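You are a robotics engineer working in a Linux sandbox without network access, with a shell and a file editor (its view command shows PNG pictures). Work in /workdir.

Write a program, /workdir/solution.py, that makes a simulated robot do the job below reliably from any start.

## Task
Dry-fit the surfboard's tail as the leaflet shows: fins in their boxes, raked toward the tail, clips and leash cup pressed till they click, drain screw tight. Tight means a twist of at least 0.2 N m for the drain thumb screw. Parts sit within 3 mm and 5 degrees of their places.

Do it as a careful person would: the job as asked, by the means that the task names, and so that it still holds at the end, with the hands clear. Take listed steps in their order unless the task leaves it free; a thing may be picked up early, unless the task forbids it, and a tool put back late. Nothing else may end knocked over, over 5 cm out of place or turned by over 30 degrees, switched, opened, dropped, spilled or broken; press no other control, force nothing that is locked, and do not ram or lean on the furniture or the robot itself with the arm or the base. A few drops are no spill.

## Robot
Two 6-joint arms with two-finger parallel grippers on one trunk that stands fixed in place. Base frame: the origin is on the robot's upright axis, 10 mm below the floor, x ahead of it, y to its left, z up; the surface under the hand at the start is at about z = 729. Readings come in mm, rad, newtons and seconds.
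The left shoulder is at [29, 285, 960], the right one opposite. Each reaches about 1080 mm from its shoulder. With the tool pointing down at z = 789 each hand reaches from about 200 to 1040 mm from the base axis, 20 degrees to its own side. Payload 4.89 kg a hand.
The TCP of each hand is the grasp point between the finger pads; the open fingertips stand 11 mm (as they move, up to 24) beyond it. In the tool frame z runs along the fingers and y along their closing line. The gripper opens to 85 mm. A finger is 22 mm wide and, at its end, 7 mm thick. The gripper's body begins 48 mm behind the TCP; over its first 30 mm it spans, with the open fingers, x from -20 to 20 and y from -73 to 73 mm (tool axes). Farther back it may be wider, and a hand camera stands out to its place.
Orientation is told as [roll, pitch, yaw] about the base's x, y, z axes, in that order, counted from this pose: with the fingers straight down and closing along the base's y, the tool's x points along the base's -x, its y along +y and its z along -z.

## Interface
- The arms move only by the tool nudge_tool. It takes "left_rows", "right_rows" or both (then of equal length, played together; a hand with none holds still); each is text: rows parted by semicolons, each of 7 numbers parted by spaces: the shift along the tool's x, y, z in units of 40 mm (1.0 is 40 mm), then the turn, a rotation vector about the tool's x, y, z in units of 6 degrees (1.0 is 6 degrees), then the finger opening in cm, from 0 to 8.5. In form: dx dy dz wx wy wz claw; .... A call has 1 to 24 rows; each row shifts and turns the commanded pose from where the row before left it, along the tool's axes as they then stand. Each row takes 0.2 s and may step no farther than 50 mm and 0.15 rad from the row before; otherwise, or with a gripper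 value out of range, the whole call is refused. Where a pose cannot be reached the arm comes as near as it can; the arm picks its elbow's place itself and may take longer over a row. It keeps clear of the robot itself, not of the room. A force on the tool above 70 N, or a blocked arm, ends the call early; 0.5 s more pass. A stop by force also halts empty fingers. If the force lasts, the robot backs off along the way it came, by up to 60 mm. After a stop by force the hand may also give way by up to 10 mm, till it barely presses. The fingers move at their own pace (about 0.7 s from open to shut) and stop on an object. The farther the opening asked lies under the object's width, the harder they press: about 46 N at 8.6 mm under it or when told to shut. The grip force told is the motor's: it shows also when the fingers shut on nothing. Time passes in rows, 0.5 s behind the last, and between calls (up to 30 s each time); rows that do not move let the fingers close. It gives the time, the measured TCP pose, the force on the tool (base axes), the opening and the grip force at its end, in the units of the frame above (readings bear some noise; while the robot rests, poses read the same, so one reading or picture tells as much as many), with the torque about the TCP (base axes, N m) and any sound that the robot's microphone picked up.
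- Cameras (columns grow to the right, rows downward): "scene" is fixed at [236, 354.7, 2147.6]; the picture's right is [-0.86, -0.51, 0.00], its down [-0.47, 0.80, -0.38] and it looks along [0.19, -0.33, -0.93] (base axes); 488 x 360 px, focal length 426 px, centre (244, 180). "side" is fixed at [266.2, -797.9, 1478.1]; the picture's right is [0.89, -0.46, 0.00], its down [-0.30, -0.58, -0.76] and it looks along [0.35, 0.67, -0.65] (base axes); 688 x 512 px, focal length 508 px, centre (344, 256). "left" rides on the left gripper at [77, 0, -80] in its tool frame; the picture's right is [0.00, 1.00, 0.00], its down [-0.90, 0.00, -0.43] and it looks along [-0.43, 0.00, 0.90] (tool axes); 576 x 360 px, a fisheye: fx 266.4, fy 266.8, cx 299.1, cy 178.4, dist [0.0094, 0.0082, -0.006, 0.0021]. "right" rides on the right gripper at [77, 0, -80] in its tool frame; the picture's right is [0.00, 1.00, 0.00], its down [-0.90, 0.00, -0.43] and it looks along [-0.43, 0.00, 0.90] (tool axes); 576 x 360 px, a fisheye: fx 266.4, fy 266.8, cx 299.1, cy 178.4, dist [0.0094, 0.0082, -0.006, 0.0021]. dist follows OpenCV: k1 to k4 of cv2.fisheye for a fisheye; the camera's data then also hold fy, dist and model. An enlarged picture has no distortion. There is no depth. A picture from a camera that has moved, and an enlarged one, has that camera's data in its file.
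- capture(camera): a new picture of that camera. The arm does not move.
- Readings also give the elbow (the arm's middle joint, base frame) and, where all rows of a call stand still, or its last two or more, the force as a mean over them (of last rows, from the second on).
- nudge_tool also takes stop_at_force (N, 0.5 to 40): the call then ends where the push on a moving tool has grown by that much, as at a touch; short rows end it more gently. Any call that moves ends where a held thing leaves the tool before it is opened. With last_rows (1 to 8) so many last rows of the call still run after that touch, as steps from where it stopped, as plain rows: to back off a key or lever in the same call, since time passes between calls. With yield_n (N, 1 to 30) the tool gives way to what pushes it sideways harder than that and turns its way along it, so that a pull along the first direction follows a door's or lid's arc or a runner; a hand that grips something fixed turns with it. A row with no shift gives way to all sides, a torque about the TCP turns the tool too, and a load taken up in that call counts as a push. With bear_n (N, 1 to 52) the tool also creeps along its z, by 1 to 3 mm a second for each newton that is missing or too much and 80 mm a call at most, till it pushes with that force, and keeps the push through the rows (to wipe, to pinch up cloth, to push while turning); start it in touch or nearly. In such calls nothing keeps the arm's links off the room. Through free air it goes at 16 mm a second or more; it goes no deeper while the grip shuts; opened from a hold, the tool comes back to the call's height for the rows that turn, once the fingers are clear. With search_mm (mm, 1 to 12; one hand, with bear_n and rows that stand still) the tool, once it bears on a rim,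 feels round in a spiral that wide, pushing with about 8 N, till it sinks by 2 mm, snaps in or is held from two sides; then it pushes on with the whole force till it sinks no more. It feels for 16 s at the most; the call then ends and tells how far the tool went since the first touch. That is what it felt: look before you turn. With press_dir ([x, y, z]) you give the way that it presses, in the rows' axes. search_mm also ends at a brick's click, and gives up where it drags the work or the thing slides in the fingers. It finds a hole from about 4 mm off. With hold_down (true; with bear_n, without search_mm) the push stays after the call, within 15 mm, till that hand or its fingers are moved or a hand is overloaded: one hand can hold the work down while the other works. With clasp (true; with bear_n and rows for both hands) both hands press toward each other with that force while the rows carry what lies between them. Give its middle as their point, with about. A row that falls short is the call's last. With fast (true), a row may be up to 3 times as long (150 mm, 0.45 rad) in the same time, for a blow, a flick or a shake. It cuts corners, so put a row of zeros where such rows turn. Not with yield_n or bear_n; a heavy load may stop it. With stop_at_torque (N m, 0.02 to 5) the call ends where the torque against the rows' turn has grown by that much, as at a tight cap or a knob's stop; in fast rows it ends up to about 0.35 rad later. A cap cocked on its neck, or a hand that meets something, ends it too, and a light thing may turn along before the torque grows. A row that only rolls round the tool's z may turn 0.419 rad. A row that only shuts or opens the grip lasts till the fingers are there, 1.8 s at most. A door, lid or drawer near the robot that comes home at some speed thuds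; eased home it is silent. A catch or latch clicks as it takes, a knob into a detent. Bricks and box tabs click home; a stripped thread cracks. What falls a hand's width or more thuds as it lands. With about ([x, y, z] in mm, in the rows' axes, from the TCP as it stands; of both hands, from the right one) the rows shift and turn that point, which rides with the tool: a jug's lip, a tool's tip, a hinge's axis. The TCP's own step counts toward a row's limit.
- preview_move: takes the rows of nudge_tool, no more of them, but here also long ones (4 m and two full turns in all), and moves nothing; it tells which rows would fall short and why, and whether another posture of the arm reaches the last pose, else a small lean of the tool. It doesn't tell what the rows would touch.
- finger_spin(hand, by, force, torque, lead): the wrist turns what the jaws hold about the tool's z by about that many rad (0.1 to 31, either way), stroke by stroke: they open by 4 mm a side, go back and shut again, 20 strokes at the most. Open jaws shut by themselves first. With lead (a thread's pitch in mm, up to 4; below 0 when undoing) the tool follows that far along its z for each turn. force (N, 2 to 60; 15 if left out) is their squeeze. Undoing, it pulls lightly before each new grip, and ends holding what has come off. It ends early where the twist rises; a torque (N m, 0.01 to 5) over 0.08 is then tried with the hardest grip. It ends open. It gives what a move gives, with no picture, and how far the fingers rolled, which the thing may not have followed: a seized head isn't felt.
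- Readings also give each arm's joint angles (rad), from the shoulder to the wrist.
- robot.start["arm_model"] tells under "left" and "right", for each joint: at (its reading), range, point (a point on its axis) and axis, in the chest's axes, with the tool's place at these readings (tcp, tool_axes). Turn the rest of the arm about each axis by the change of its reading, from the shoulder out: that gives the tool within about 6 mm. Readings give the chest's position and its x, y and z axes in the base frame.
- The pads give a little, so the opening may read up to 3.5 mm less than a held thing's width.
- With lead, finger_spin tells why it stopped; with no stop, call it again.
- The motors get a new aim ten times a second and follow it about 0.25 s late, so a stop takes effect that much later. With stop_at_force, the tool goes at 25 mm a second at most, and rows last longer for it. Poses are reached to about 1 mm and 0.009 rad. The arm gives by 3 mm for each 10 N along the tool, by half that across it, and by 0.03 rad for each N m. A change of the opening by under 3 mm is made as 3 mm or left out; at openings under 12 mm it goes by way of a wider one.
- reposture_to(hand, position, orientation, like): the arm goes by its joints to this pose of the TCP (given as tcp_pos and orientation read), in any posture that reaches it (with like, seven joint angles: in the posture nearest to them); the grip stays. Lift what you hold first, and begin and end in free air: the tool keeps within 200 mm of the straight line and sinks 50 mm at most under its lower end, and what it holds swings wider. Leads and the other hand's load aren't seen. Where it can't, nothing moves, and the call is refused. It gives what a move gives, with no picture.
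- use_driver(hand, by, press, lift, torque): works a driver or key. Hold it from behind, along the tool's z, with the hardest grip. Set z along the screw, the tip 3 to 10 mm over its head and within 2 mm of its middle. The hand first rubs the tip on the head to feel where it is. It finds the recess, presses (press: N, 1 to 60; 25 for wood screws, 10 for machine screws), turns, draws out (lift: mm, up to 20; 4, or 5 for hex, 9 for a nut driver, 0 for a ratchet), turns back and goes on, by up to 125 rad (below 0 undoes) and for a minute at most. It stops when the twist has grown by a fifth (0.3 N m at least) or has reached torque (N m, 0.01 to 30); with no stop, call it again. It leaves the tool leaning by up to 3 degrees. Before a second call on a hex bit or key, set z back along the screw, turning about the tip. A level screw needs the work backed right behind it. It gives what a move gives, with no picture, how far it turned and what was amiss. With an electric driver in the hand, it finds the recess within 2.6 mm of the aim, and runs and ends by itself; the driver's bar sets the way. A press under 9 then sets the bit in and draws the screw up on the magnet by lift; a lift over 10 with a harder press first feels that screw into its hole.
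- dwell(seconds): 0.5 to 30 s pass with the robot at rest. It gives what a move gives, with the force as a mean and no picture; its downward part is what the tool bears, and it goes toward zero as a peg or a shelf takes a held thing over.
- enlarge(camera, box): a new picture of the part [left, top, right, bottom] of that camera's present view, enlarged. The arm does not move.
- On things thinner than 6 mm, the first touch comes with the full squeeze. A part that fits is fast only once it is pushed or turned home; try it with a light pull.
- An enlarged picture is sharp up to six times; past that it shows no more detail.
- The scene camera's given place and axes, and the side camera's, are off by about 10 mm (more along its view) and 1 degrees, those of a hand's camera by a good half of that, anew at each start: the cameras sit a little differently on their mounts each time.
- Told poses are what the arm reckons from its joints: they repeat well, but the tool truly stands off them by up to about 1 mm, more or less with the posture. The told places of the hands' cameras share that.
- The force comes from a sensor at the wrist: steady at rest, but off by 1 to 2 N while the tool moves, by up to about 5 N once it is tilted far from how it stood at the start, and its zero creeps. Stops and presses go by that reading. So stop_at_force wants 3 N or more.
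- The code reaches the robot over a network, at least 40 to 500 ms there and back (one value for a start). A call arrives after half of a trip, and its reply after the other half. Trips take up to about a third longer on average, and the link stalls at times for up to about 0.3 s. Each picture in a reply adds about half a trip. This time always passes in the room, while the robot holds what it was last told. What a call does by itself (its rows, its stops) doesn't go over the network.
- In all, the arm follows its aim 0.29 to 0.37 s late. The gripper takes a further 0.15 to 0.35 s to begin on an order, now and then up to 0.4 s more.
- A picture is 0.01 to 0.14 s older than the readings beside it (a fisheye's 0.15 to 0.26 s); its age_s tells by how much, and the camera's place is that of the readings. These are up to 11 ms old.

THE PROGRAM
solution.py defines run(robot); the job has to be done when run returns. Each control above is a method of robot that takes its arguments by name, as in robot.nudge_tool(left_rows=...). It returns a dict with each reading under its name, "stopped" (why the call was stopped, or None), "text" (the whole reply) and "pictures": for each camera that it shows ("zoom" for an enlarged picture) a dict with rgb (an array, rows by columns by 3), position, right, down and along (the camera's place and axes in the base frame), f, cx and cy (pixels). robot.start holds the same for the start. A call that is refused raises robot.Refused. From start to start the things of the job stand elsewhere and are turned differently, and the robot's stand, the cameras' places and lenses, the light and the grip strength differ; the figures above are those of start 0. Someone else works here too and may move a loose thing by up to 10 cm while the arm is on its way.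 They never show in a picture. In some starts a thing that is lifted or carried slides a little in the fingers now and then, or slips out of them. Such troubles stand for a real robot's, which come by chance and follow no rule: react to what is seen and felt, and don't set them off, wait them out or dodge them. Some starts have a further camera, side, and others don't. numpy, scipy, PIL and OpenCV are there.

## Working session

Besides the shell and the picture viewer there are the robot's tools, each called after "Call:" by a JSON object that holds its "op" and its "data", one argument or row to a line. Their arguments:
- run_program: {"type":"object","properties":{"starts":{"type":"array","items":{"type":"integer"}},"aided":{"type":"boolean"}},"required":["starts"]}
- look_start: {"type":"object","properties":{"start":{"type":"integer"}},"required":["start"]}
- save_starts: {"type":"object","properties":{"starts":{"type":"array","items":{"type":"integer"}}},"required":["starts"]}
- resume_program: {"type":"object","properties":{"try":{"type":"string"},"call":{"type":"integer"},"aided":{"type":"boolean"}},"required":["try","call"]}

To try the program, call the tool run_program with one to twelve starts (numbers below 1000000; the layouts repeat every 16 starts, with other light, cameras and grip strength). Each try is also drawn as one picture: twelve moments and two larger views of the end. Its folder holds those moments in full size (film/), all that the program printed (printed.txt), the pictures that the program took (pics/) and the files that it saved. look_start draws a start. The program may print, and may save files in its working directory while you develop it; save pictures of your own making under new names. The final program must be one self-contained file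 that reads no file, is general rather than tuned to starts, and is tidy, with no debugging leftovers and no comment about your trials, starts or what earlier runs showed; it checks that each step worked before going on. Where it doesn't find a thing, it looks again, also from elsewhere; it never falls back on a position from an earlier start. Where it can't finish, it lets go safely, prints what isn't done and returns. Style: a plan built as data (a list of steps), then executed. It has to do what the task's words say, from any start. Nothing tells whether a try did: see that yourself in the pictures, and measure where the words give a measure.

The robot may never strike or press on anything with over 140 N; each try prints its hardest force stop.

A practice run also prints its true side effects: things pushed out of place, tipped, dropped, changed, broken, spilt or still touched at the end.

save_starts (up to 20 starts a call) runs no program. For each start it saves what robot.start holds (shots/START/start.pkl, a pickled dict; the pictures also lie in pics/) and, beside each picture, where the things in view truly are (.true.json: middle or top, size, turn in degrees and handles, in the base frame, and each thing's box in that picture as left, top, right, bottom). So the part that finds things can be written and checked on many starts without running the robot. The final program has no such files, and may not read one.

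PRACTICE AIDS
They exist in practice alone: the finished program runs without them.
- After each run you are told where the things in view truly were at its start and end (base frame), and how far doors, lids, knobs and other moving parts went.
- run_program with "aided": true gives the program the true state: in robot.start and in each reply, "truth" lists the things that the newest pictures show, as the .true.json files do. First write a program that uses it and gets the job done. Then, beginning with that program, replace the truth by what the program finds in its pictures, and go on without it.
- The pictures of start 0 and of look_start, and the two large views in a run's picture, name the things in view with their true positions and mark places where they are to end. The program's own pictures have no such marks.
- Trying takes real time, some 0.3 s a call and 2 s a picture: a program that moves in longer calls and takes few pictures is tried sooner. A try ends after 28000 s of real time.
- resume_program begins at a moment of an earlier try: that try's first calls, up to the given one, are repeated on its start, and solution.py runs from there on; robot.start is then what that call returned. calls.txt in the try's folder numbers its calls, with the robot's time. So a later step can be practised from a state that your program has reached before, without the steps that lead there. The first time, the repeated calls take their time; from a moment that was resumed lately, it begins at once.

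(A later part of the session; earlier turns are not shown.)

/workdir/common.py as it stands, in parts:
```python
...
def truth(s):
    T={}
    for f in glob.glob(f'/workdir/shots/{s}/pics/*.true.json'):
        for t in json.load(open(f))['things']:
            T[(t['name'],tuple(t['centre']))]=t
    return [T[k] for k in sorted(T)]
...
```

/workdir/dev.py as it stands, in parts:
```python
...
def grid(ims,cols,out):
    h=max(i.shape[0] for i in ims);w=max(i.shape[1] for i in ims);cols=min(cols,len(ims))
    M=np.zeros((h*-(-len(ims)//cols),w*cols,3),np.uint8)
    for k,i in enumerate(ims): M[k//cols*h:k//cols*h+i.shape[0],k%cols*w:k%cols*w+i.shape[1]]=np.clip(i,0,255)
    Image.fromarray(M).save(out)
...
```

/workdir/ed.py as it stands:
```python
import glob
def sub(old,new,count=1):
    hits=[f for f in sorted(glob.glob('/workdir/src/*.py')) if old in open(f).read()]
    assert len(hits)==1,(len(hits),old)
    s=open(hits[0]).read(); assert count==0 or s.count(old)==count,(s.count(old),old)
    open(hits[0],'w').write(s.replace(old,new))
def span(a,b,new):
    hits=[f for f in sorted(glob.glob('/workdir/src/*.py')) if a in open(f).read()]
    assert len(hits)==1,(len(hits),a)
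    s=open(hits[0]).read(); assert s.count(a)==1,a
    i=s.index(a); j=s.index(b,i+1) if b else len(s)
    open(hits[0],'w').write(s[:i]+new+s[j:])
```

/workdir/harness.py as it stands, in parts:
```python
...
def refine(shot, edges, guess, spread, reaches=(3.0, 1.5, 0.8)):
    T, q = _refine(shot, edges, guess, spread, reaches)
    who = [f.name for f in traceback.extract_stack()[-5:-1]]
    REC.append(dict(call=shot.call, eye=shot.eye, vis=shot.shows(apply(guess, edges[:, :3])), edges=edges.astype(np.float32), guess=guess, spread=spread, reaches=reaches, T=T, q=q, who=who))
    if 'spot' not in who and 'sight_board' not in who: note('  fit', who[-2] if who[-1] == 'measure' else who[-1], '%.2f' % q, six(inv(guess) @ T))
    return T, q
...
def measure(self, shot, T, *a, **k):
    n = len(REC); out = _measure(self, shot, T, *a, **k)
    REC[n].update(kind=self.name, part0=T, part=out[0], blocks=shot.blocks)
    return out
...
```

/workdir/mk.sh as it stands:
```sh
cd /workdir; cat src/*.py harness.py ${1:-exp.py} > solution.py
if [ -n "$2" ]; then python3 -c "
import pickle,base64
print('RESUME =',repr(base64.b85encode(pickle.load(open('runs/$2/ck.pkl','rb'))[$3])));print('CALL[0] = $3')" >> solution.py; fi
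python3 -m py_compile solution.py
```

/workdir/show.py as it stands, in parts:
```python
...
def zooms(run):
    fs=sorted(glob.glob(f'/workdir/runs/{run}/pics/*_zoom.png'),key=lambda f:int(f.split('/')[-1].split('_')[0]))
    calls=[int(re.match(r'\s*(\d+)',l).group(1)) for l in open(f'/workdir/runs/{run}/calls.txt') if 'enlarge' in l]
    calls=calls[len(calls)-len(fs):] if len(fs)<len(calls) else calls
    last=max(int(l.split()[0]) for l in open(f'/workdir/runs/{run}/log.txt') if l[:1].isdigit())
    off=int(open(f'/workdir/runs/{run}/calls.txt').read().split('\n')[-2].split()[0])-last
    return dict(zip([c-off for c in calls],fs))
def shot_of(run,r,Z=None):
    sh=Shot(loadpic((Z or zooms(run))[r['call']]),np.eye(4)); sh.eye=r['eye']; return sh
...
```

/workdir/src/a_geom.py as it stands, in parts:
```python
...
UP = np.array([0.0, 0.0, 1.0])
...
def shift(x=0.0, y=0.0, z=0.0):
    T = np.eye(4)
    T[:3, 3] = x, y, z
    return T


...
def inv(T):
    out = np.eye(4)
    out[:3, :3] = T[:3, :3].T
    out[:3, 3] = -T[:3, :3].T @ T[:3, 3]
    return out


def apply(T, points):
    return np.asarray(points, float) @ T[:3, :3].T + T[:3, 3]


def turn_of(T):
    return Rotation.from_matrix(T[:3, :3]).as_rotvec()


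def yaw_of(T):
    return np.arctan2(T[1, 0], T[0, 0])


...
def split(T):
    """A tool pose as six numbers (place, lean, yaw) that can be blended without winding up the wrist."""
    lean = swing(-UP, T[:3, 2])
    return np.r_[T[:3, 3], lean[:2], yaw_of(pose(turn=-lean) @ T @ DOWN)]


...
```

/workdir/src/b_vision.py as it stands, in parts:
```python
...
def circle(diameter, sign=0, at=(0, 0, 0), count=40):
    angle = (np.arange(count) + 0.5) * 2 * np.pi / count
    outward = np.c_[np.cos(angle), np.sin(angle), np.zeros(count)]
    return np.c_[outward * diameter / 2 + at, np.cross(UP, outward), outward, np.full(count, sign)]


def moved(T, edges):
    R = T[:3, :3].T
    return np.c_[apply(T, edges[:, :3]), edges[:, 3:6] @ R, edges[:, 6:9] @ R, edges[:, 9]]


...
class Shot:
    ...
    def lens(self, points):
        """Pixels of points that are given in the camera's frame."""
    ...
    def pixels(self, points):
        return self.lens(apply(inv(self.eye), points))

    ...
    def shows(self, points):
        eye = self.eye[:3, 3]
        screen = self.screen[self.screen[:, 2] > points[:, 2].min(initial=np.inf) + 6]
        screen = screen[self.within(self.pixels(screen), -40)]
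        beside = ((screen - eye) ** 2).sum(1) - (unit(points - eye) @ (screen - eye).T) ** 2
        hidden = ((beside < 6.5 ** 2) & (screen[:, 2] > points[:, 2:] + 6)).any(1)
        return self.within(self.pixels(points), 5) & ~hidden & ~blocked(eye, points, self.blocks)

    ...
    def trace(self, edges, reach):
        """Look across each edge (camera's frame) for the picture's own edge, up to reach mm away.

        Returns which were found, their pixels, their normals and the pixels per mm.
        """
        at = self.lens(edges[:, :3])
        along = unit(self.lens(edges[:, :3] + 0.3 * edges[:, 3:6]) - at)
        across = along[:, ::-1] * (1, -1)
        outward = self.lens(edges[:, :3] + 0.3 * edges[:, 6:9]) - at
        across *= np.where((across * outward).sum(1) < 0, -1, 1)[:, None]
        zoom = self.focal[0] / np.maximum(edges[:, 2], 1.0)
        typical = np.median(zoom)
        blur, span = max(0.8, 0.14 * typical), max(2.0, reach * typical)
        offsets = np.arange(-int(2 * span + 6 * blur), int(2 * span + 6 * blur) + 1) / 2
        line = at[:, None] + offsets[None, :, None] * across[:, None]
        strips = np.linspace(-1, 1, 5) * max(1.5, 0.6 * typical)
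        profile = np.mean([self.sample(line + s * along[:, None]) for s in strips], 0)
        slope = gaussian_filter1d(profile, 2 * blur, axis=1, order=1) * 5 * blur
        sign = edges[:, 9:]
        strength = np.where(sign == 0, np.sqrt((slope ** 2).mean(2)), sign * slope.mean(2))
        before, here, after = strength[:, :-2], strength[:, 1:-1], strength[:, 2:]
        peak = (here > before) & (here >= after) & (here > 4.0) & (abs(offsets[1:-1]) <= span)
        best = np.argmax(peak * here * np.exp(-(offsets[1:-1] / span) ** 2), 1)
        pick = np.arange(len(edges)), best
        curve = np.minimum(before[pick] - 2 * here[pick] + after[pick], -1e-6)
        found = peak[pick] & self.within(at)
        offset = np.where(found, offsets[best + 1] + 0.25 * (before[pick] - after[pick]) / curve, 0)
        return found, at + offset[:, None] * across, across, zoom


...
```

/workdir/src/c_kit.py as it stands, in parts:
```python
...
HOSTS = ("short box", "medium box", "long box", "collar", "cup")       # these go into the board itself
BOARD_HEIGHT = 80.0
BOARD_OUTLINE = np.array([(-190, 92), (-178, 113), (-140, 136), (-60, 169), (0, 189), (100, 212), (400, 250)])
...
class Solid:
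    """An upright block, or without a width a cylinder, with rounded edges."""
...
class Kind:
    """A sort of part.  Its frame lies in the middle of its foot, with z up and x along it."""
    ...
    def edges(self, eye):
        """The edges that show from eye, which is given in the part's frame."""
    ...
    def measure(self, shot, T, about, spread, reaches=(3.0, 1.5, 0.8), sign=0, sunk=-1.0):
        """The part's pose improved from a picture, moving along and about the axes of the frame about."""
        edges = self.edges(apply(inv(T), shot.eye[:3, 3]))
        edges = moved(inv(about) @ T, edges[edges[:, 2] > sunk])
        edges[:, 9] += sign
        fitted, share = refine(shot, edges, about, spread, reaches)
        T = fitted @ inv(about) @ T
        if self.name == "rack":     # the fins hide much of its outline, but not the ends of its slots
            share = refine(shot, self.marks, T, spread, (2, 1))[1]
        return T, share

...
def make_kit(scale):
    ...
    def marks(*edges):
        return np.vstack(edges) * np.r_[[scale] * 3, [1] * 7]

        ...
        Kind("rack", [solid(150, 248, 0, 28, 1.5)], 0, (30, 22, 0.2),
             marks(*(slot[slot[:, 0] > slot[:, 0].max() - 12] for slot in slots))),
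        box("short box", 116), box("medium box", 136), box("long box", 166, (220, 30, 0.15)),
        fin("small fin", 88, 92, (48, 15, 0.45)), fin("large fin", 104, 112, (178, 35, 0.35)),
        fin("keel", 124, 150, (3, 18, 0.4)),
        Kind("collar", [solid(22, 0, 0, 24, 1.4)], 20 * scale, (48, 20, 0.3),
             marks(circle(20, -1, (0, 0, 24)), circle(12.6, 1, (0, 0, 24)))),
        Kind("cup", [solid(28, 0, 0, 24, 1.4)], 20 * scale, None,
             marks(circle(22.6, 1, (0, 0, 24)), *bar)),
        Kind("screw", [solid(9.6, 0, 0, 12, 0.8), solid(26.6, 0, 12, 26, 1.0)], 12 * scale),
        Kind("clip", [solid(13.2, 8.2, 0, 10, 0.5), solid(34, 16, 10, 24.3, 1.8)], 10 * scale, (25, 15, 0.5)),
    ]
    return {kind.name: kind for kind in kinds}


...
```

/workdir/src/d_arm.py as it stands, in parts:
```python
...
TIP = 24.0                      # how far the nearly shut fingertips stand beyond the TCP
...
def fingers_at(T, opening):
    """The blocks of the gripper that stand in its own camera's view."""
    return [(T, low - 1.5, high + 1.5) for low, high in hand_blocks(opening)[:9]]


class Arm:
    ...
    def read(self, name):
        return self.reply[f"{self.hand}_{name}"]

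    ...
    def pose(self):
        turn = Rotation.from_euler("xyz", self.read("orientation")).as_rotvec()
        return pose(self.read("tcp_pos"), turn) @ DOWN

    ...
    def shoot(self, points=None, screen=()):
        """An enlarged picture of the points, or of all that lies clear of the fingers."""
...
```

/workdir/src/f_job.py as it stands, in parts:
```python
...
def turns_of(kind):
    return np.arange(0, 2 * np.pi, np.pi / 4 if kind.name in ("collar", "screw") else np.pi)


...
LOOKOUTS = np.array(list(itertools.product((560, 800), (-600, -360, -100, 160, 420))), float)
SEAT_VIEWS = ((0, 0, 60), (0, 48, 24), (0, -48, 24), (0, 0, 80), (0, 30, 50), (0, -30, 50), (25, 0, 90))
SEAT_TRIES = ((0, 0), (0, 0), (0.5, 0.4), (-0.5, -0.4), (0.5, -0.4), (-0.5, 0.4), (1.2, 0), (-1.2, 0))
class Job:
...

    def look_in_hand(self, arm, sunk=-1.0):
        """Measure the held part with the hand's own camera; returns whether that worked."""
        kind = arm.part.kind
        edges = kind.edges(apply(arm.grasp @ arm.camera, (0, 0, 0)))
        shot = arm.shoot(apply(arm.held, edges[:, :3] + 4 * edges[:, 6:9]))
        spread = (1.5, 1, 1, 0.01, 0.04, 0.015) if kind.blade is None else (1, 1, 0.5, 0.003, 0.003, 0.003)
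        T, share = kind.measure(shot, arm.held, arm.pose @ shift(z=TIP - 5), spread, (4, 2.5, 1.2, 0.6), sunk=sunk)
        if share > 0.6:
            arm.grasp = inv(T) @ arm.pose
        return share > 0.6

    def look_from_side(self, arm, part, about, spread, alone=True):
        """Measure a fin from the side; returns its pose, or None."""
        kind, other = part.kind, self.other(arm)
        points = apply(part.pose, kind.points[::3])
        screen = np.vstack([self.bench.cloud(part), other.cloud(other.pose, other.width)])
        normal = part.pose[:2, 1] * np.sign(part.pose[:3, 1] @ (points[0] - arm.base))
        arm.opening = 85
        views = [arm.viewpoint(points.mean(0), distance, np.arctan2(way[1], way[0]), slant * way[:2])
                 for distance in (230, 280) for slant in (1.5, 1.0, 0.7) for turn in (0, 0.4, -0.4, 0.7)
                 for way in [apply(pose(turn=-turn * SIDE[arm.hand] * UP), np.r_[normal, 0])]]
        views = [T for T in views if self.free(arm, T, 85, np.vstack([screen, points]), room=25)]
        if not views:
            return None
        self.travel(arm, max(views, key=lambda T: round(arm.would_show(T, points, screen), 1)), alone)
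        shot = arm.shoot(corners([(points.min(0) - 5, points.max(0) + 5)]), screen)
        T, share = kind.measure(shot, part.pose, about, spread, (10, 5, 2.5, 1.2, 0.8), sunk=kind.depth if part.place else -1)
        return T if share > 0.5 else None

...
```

```bash
cd /workdir && cat > t_x.py <<'EOF'
exec(open('/workdir/show.py').read().split("if __name__")[0])
ims=[]
for a in sys.argv[1:]:
    if '_' in a: run=a; R=pickle.load(open(f'runs/{run}/rec.pkl','rb')); Z=zooms(run); continue
    r=[r for r in R if r['call']==int(a)][-1]; sh=shot_of(run,r,Z); px=sh.pixels(apply(r['T'],r['edges'][:,:3])); c=(px.min(0)+px.max(0))/2; h=np.ptp(px,axis=0).max()*.6
    k=200/h; M=np.array([[k,0,200-k*c[0]],[0,k,200-k*c[1]]]); im=cv2.warpAffine(sh.image,M,(400,400),flags=cv2.INTER_CUBIC)
    im=np.clip(255*(np.clip(im,0,None)/np.percentile(im,98))**.5,0,255).astype(np.uint8).copy()
    for p in px[r['vis']]: cv2.circle(im,tuple(int(v) for v in (p-c)*k+200),1,(255,0,255),-1)
    ims.append(im)
grid(ims,4,'v/m.png')
EOF
python3 t_x.py 025_start1 171 177 188 209 215 223 234 240 025_start3 176 183 189 200 206 025_start4 175 193 199
```

```text
(no output)
```

View /workdir/v/m.png

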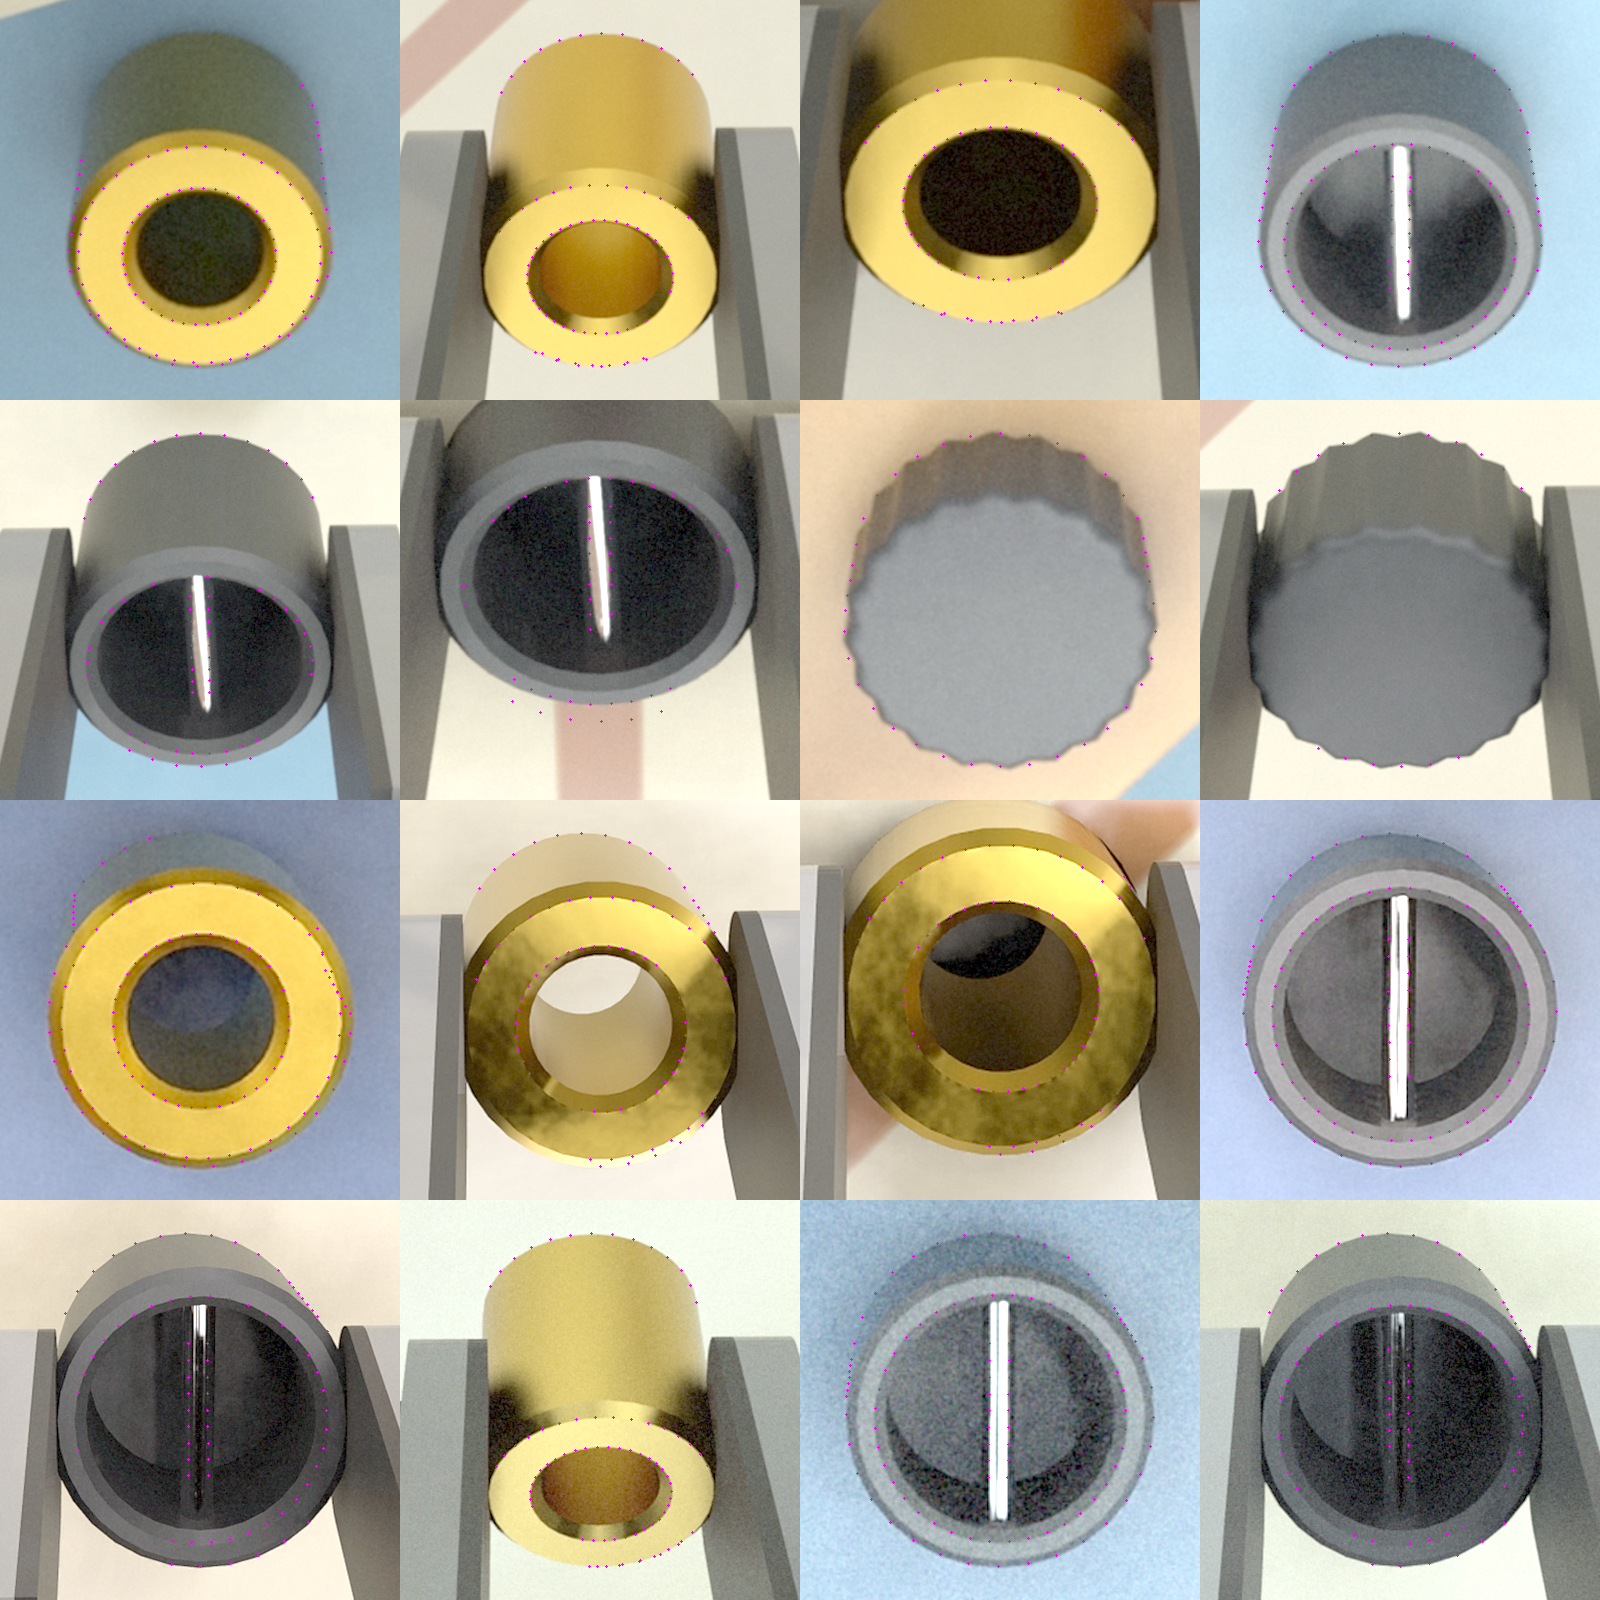

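```bash
cd /workdir && python3 - <<'EOF'
from ed import *
sub("""        peak = (here > before) & (here >= after) & (here > 4.0) & (abs(offsets[1:-1]) <= span)
""","""        faintest = np.minimum(4.0, 0.8 + 0.05 * profile.mean(2)[:, 1:-1])
        peak = (here > before) & (here >= after) & (here > faintest) & (abs(offsets[1:-1]) <= span)
""")
EOF
cat > t_dim.py <<'EOF'
exec(open('/workdir/show.py').read().split("if __name__")[0])
print(sorted({t['name'] for s in range(16) for t in truth(s)}))
SC={'025_start1':.98399,'025_start3':1.03289,'025_start4':.94576}
V=[('025_start1',198,0),('025_start1',209,0),('025_start1',215,1),('025_start3',200,0),('025_start3',206,1),('025_start4',193,0),('025_start4',199,1)]
data=[]
for run,c,held in V:
    r=[r for r in pickle.load(open(f'runs/{run}/rec.pkl','rb')) if r['call']==c][-1]; sh=shot_of(run,r); k=make_kit(SC[run])['cup']; m=k.marks[:,:3]
    e=r['edges'][-len(m):,:3]; Rm=Rotation.align_vectors(e-e.mean(0),m-m.mean(0))[0]; M=pose(e.mean(0)-Rm.apply(m.mean(0)),Rm.as_rotvec())
    if held: sh.blocks=fingers_at(r['guess']@shift(z=5-TIP),28*SC[run]-1)
    data.append((sh,r,r['guess']@M,SC[run]))
for h,rd,di,do in [(24,1.4,22.6,26),(23,1.4,22.6,26),(22,1.4,22.6,26),(22,1.4,22,26),(22,1.4,22.3,26),(22,1.8,22.3,26),(21,1.4,22.3,26)]:
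    o=[]
    for sh,r,T,s in data:
        k=Kind('cup',[Solid(*np.multiply((28,0,0,h,rd),s))],18*s,None,np.vstack([circle(di*s,1,(0,0,h*s)),circle(do*s,-1,(0,0,h*s))]))
        P,q=k.measure(sh,T,r['guess'],r['spread'],(2,1,.5,.4))
        e=k.edges(apply(inv(P),sh.eye[:3,3])); idx=np.arange(len(e))-len(e)+80; v=sh.shows(apply(P,e[:,:3])); cam=moved(inv(sh.eye)@P,e[v]); f,at,ac,z=sh.trace(cam,.5); d=((at-sh.lens(cam[:,:3]))*ac).sum(1)/z; i=idx[v]
        o.append([q,(inv(T)@P)[2,3],np.median(abs(d[f]))]+[np.median(d[f&m]) for m in (i<0,(i>=0)&(i<40),i>=40)])
    print(h,rd,di,do,np.mean(o,0).round(3),np.array(o)[:,0])
EOF
python3 t_dim.py
```

```text
['drain collar', 'keel fin', 'large side fin', 'lock clip', 'long fin box', 'medium fin box', 'short fin box', 'small side fin']
24 1.4 22.6 26 [ 0.9   0.2   0.06  0.    0.09 -0.04] [1.   1.   0.77 1.   0.76 1.   0.75]
23 1.4 22.6 26 [0.88 0.35 0.09 0.07 0.12 0.01] [1.   1.   0.62 1.   0.76 1.   0.75]
22 1.4 22.6 26 [0.72 0.7  0.14 0.11 0.16 0.07] [0.5  0.42 0.59 1.   0.76 1.   0.78]
22 1.4 22 26 [0.7  0.32 0.15 0.12 0.1  0.02] [0.74 0.66 0.76 0.68 0.61 0.79 0.66]
22 1.4 22.3 26 [0.73 0.57 0.18 0.16 0.24 0.07] [0.56 0.55 0.68 1.   0.61 1.   0.71]
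22 1.8 22.3 26 [0.73 0.5  0.16 0.13 0.23 0.03] [0.69 0.68 0.65 1.   0.39 1.   0.73]
21 1.4 22.3 26 [0.61 0.41 0.16 0.08 0.08 0.06] [0.58 0.52 0.66 0.71 0.5  0.71 0.59]
```

```bash
cd /workdir && awk '/STEP 2/,0' runs/025_start5/log.txt | head -20 | cut -c1-200; cat > t_dim.py <<'EOF'
exec(open('/workdir/show.py').read().split("if __name__")[0])
run,c='025_start5',97; s=float([l for l in open(f'runs/{run}/log.txt') if 'STOCK' in l][0].split()[2])
r=[r for r in pickle.load(open(f'runs/{run}/rec.pkl','rb')) if r['call']==c][-1]; sh=shot_of(run,r); k=make_kit(s)['long box']; m=k.marks[:,:3]
e=r['edges'][-len(m):,:3]; Rm=Rotation.align_vectors(e-e.mean(0),m-m.mean(0))[0]; M=pose(e.mean(0)-Rm.apply(m.mean(0)),Rm.as_rotvec())
sh.blocks=fingers_at(r['guess']@shift(z=5-TIP),30*s-1)
for x,z,p in itertools.product((0,-6,6),(0,5),(0,.15,-.15)):
    A=r['guess']@pose((x,0,z),(0,p,0)); P,q=k.measure(sh,A@M,A,(3,1,3,.01,.1,.015),(4,2.5,1.2,.6)); D=inv(r['guess'])@P@inv(M); print(x,z,p,round(q,2),D[:3,3],turn_of(D))
EOF
python3 t_dim.py
```

```text
88 STEP 2 ('long box', 'middle', 'press')
89    . nudge l t=202  [740.6   2.4 819.9] F [0.1 0.7 0.8] w 36.0  
90    . nudge l t=203  [738.5   1.6 818.5] F [0.1 0.2 0.4] w 36.0  
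91   fit look_at 1.00 [1.37 0.55 0.12 | -4 0 0]
92    . nudge l t=205  [739.6   2.  779. ] F [-0.3  0.4  1.1] w 36.0  
93    . nudge l t=207 stop=6.0 [739.7   2.1 758.9] F [-0.5  0.4  1.1] w 36.0  
94    . nudge l t=209  [739.7   2.1 758.9] F [-0.7  0.5  1.3] w 28.4  
95    . nudge l t=210  [739.5   2.1 773.5] F [-0.1  0.7 -1.6] w 28.4  
96    . nudge l t=214  [730.7 256.6 857.8] F [-0.1  0.3 -0.8] w 28.4  
97   fit look_in_hand 0.34 [-1.50 0.22 0.43 | 1 -58 -10]
97 SETBACK the long box has shifted in the fingers
98    . nudge l t=215  [730.8 256.5 857.8] F [-0.2  0.4 -0.3] w 28.4  
98 CHECKPOINT 2
98 STEP 2 ('long box', 'middle', 'press')
99    . nudge l t=217  [730.8 256.5 857.8] F [-0.1  0.3 -0.9] w 28.4  
100   fit look_in_hand 0.32 [-1.40 0.23 0.40 | 1 -58 -11]
100 SETBACK the long box has shifted in the fingers
101    . nudge l t=219  [730.8 256.5 857.8] F [-0.2  0.2 -0.8] w 28.4  
101 CHECKPOINT 2
101 STEP 2 ('long box', 'middle', 'press')
0 0 0 0.68 [-1.17  0.41  7.23] [-0.   -0.17 -0.01]
0 0 0.15 0.51 [-1.42  0.5   7.19] [-0.   -0.01 -0.01]
0 0 -0.15 0.78 [-0.72  0.37  3.94] [-0.   -0.22 -0.  ]
0 5 0 0.48 [-1.42  0.64 11.16] [ 0.   -0.11 -0.01]
0 5 0.15 0.53 [-0.51  0.53  8.91] [-0.   -0.05 -0.01]
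0 5 -0.15 0.68 [-1.25  0.46  8.36] [ 0.   -0.16 -0.01]
-6 0 0 0.32 [-5.19  0.49  5.77] [ 0.   -0.06 -0.01]
-6 0 0.15 0.36 [-2.39  0.49  5.21] [-0.    0.04 -0.01]
-6 0 -0.15 0.5 [-5.16  0.27 -0.74] [ 0.   -0.24 -0.  ]
-6 5 0 0.42 [-5.67  0.62 10.08] [ 0.   -0.04 -0.01]
-6 5 0.15 0.35 [-6.83  0.58  8.33] [-0.    0.03 -0.01]
-6 5 -0.15 0.58 [-5.89  0.35  4.42] [ 0.   -0.16 -0.01]
6 0 0 0.3 [8.62 0.24 5.51] [ 0.   -0.11 -0.01]
6 0 0.15 0.19 [2.11 0.38 4.75] [-0.    0.07 -0.01]
6 0 -0.15 0.34 [8.93 0.22 4.13] [ 0.   -0.21 -0.  ]
6 5 0 0.32 [8.58 0.26 6.38] [ 0.   -0.12 -0.01]
6 5 0.15 0.19 [2.61 0.33 6.36] [-0.    0.11 -0.01]
6 5 -0.15 0.43 [6.13 0.32 6.94] [ 0.   -0.13 -0.01]
```

```bash
cd /workdir && sed -i 's/product((0,-6,6),(0,5),(0,.15,-.15))/product((0,),(0,4),(-.2,-.25,-.3,-.35,-.4,-.5))/' t_dim.py && time python3 t_dim.py
```

```text
0 0 -0.2 1.0 [ 0.07  0.2  -0.54] [-0.   -0.28 -0.  ]
0 0 -0.25 1.0 [ 0.08  0.2  -0.55] [-0.   -0.29 -0.  ]
0 0 -0.3 1.0 [ 0.11  0.19 -0.67] [-0.   -0.29 -0.  ]
0 0 -0.35 1.0 [ 0.13  0.19 -0.72] [-0.   -0.29 -0.  ]
0 0 -0.4 1.0 [ 0.15  0.19 -0.79] [-0.   -0.29 -0.  ]
0 0 -0.5 1.0 [ 0.19  0.18 -0.96] [-0.   -0.29 -0.  ]
0 4 -0.2 0.79 [-0.72  0.37  4.05] [-0.   -0.23 -0.  ]
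0 4 -0.25 0.91 [-0.72  0.38  4.07] [-0.   -0.23 -0.  ]
0 4 -0.3 1.0 [ 0.08  0.2  -0.5 ] [-0.   -0.29 -0.  ]
0 4 -0.35 1.0 [ 0.02  0.21 -0.2 ] [-0.   -0.28 -0.  ]
0 4 -0.4 1.0 [ 0.06  0.21 -0.34] [-0.   -0.28 -0.  ]
0 4 -0.5 1.0 [ 0.09  0.2  -0.47] [-0.   -0.29 -0.  ]
real	0m0.609s
user	0m0.740s
sys	0m0.065s
```

```bash
cd /workdir && python3 - <<'EOF'
from ed import *
sub("marks(circle(22.6, 1, (0, 0, 24)), *bar)),","marks(circle(26, -1, (0, 0, 24)), circle(22.7, 1, (0, 0, 24)), *bar)),")
span("    def look_in_hand(self","    def look_from_side",'''    def look_in_hand(self, arm, sunk=-1.0):
        """Measure the held part with the hand's own camera; returns whether that worked."""
        kind, pads = arm.part.kind, arm.pose @ shift(z=TIP - 5)
        edges = kind.edges(apply(arm.grasp @ arm.camera, (0, 0, 0)))
        shot = arm.shoot(apply(arm.held, edges[:, :3] + 6 * edges[:, 6:9]))
        spread = (1.5, 1, 1, 0.01, 0.04, 0.015) if kind.blade is None else (1, 1, 0.5, 0.003, 0.003, 0.003)
        T, share = kind.measure(shot, arm.held, pads, spread, (4, 2.5, 1.2, 0.6), sunk=sunk)
        if share < 0.88 and kind.blade is None:
            for x, z, pitch in SLIDES:
                slid = pads @ pose((x, 0, z), (0, pitch, 0))
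                other, fit = kind.measure(shot, slid @ inv(pads) @ arm.held, slid, (3, 1, 3, 0.01, 0.1, 0.015),
                                          (4, 2.5, 1.2, 0.6), sunk=sunk)
                if fit - 0.1 > share:
                    T, share = other, fit - 0.1
        if share > 0.45:
            arm.grasp = inv(T) @ arm.pose
        return share > 0.45

''')
sub("SEAT_VIEWS = (","SLIDES = list(itertools.product((0, 6, -6), (0, 5), (0, 0.17, -0.17, 0.34, -0.34, 0.55, -0.55)))\nSEAT_VIEWS = (")
sub("""        T = fitted @ inv(about) @ T
""","""        moving, T = inv(T) @ fitted @ inv(about) @ T, fitted @ inv(about) @ T
        if self.name in UNKEYED:
            T = T @ pose(turn=-yaw_of(moving) * UP)
""")
sub('if kind.name in ("collar", "screw") else','if kind.name in UNKEYED else')
sub("BOARD_HEIGHT = 80.0",'UNKEYED = ("collar", "screw")      # these look and fit the same however they are turned about their axes\nBOARD_HEIGHT = 80.0')
s=open('harness.py').read()
s=s.replace("if 'spot' not in who and 'sight_board' not in who:","if 'spot' not in who and 'sight_board' not in who and (len(REC) < 2 or q > max([r['q'] for r in REC[:-1] if r['call'] == shot.call], default=-1)):")
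open('harness.py','w').write(s)
EOF
sh mk.sh
```

```text
(no output)
```

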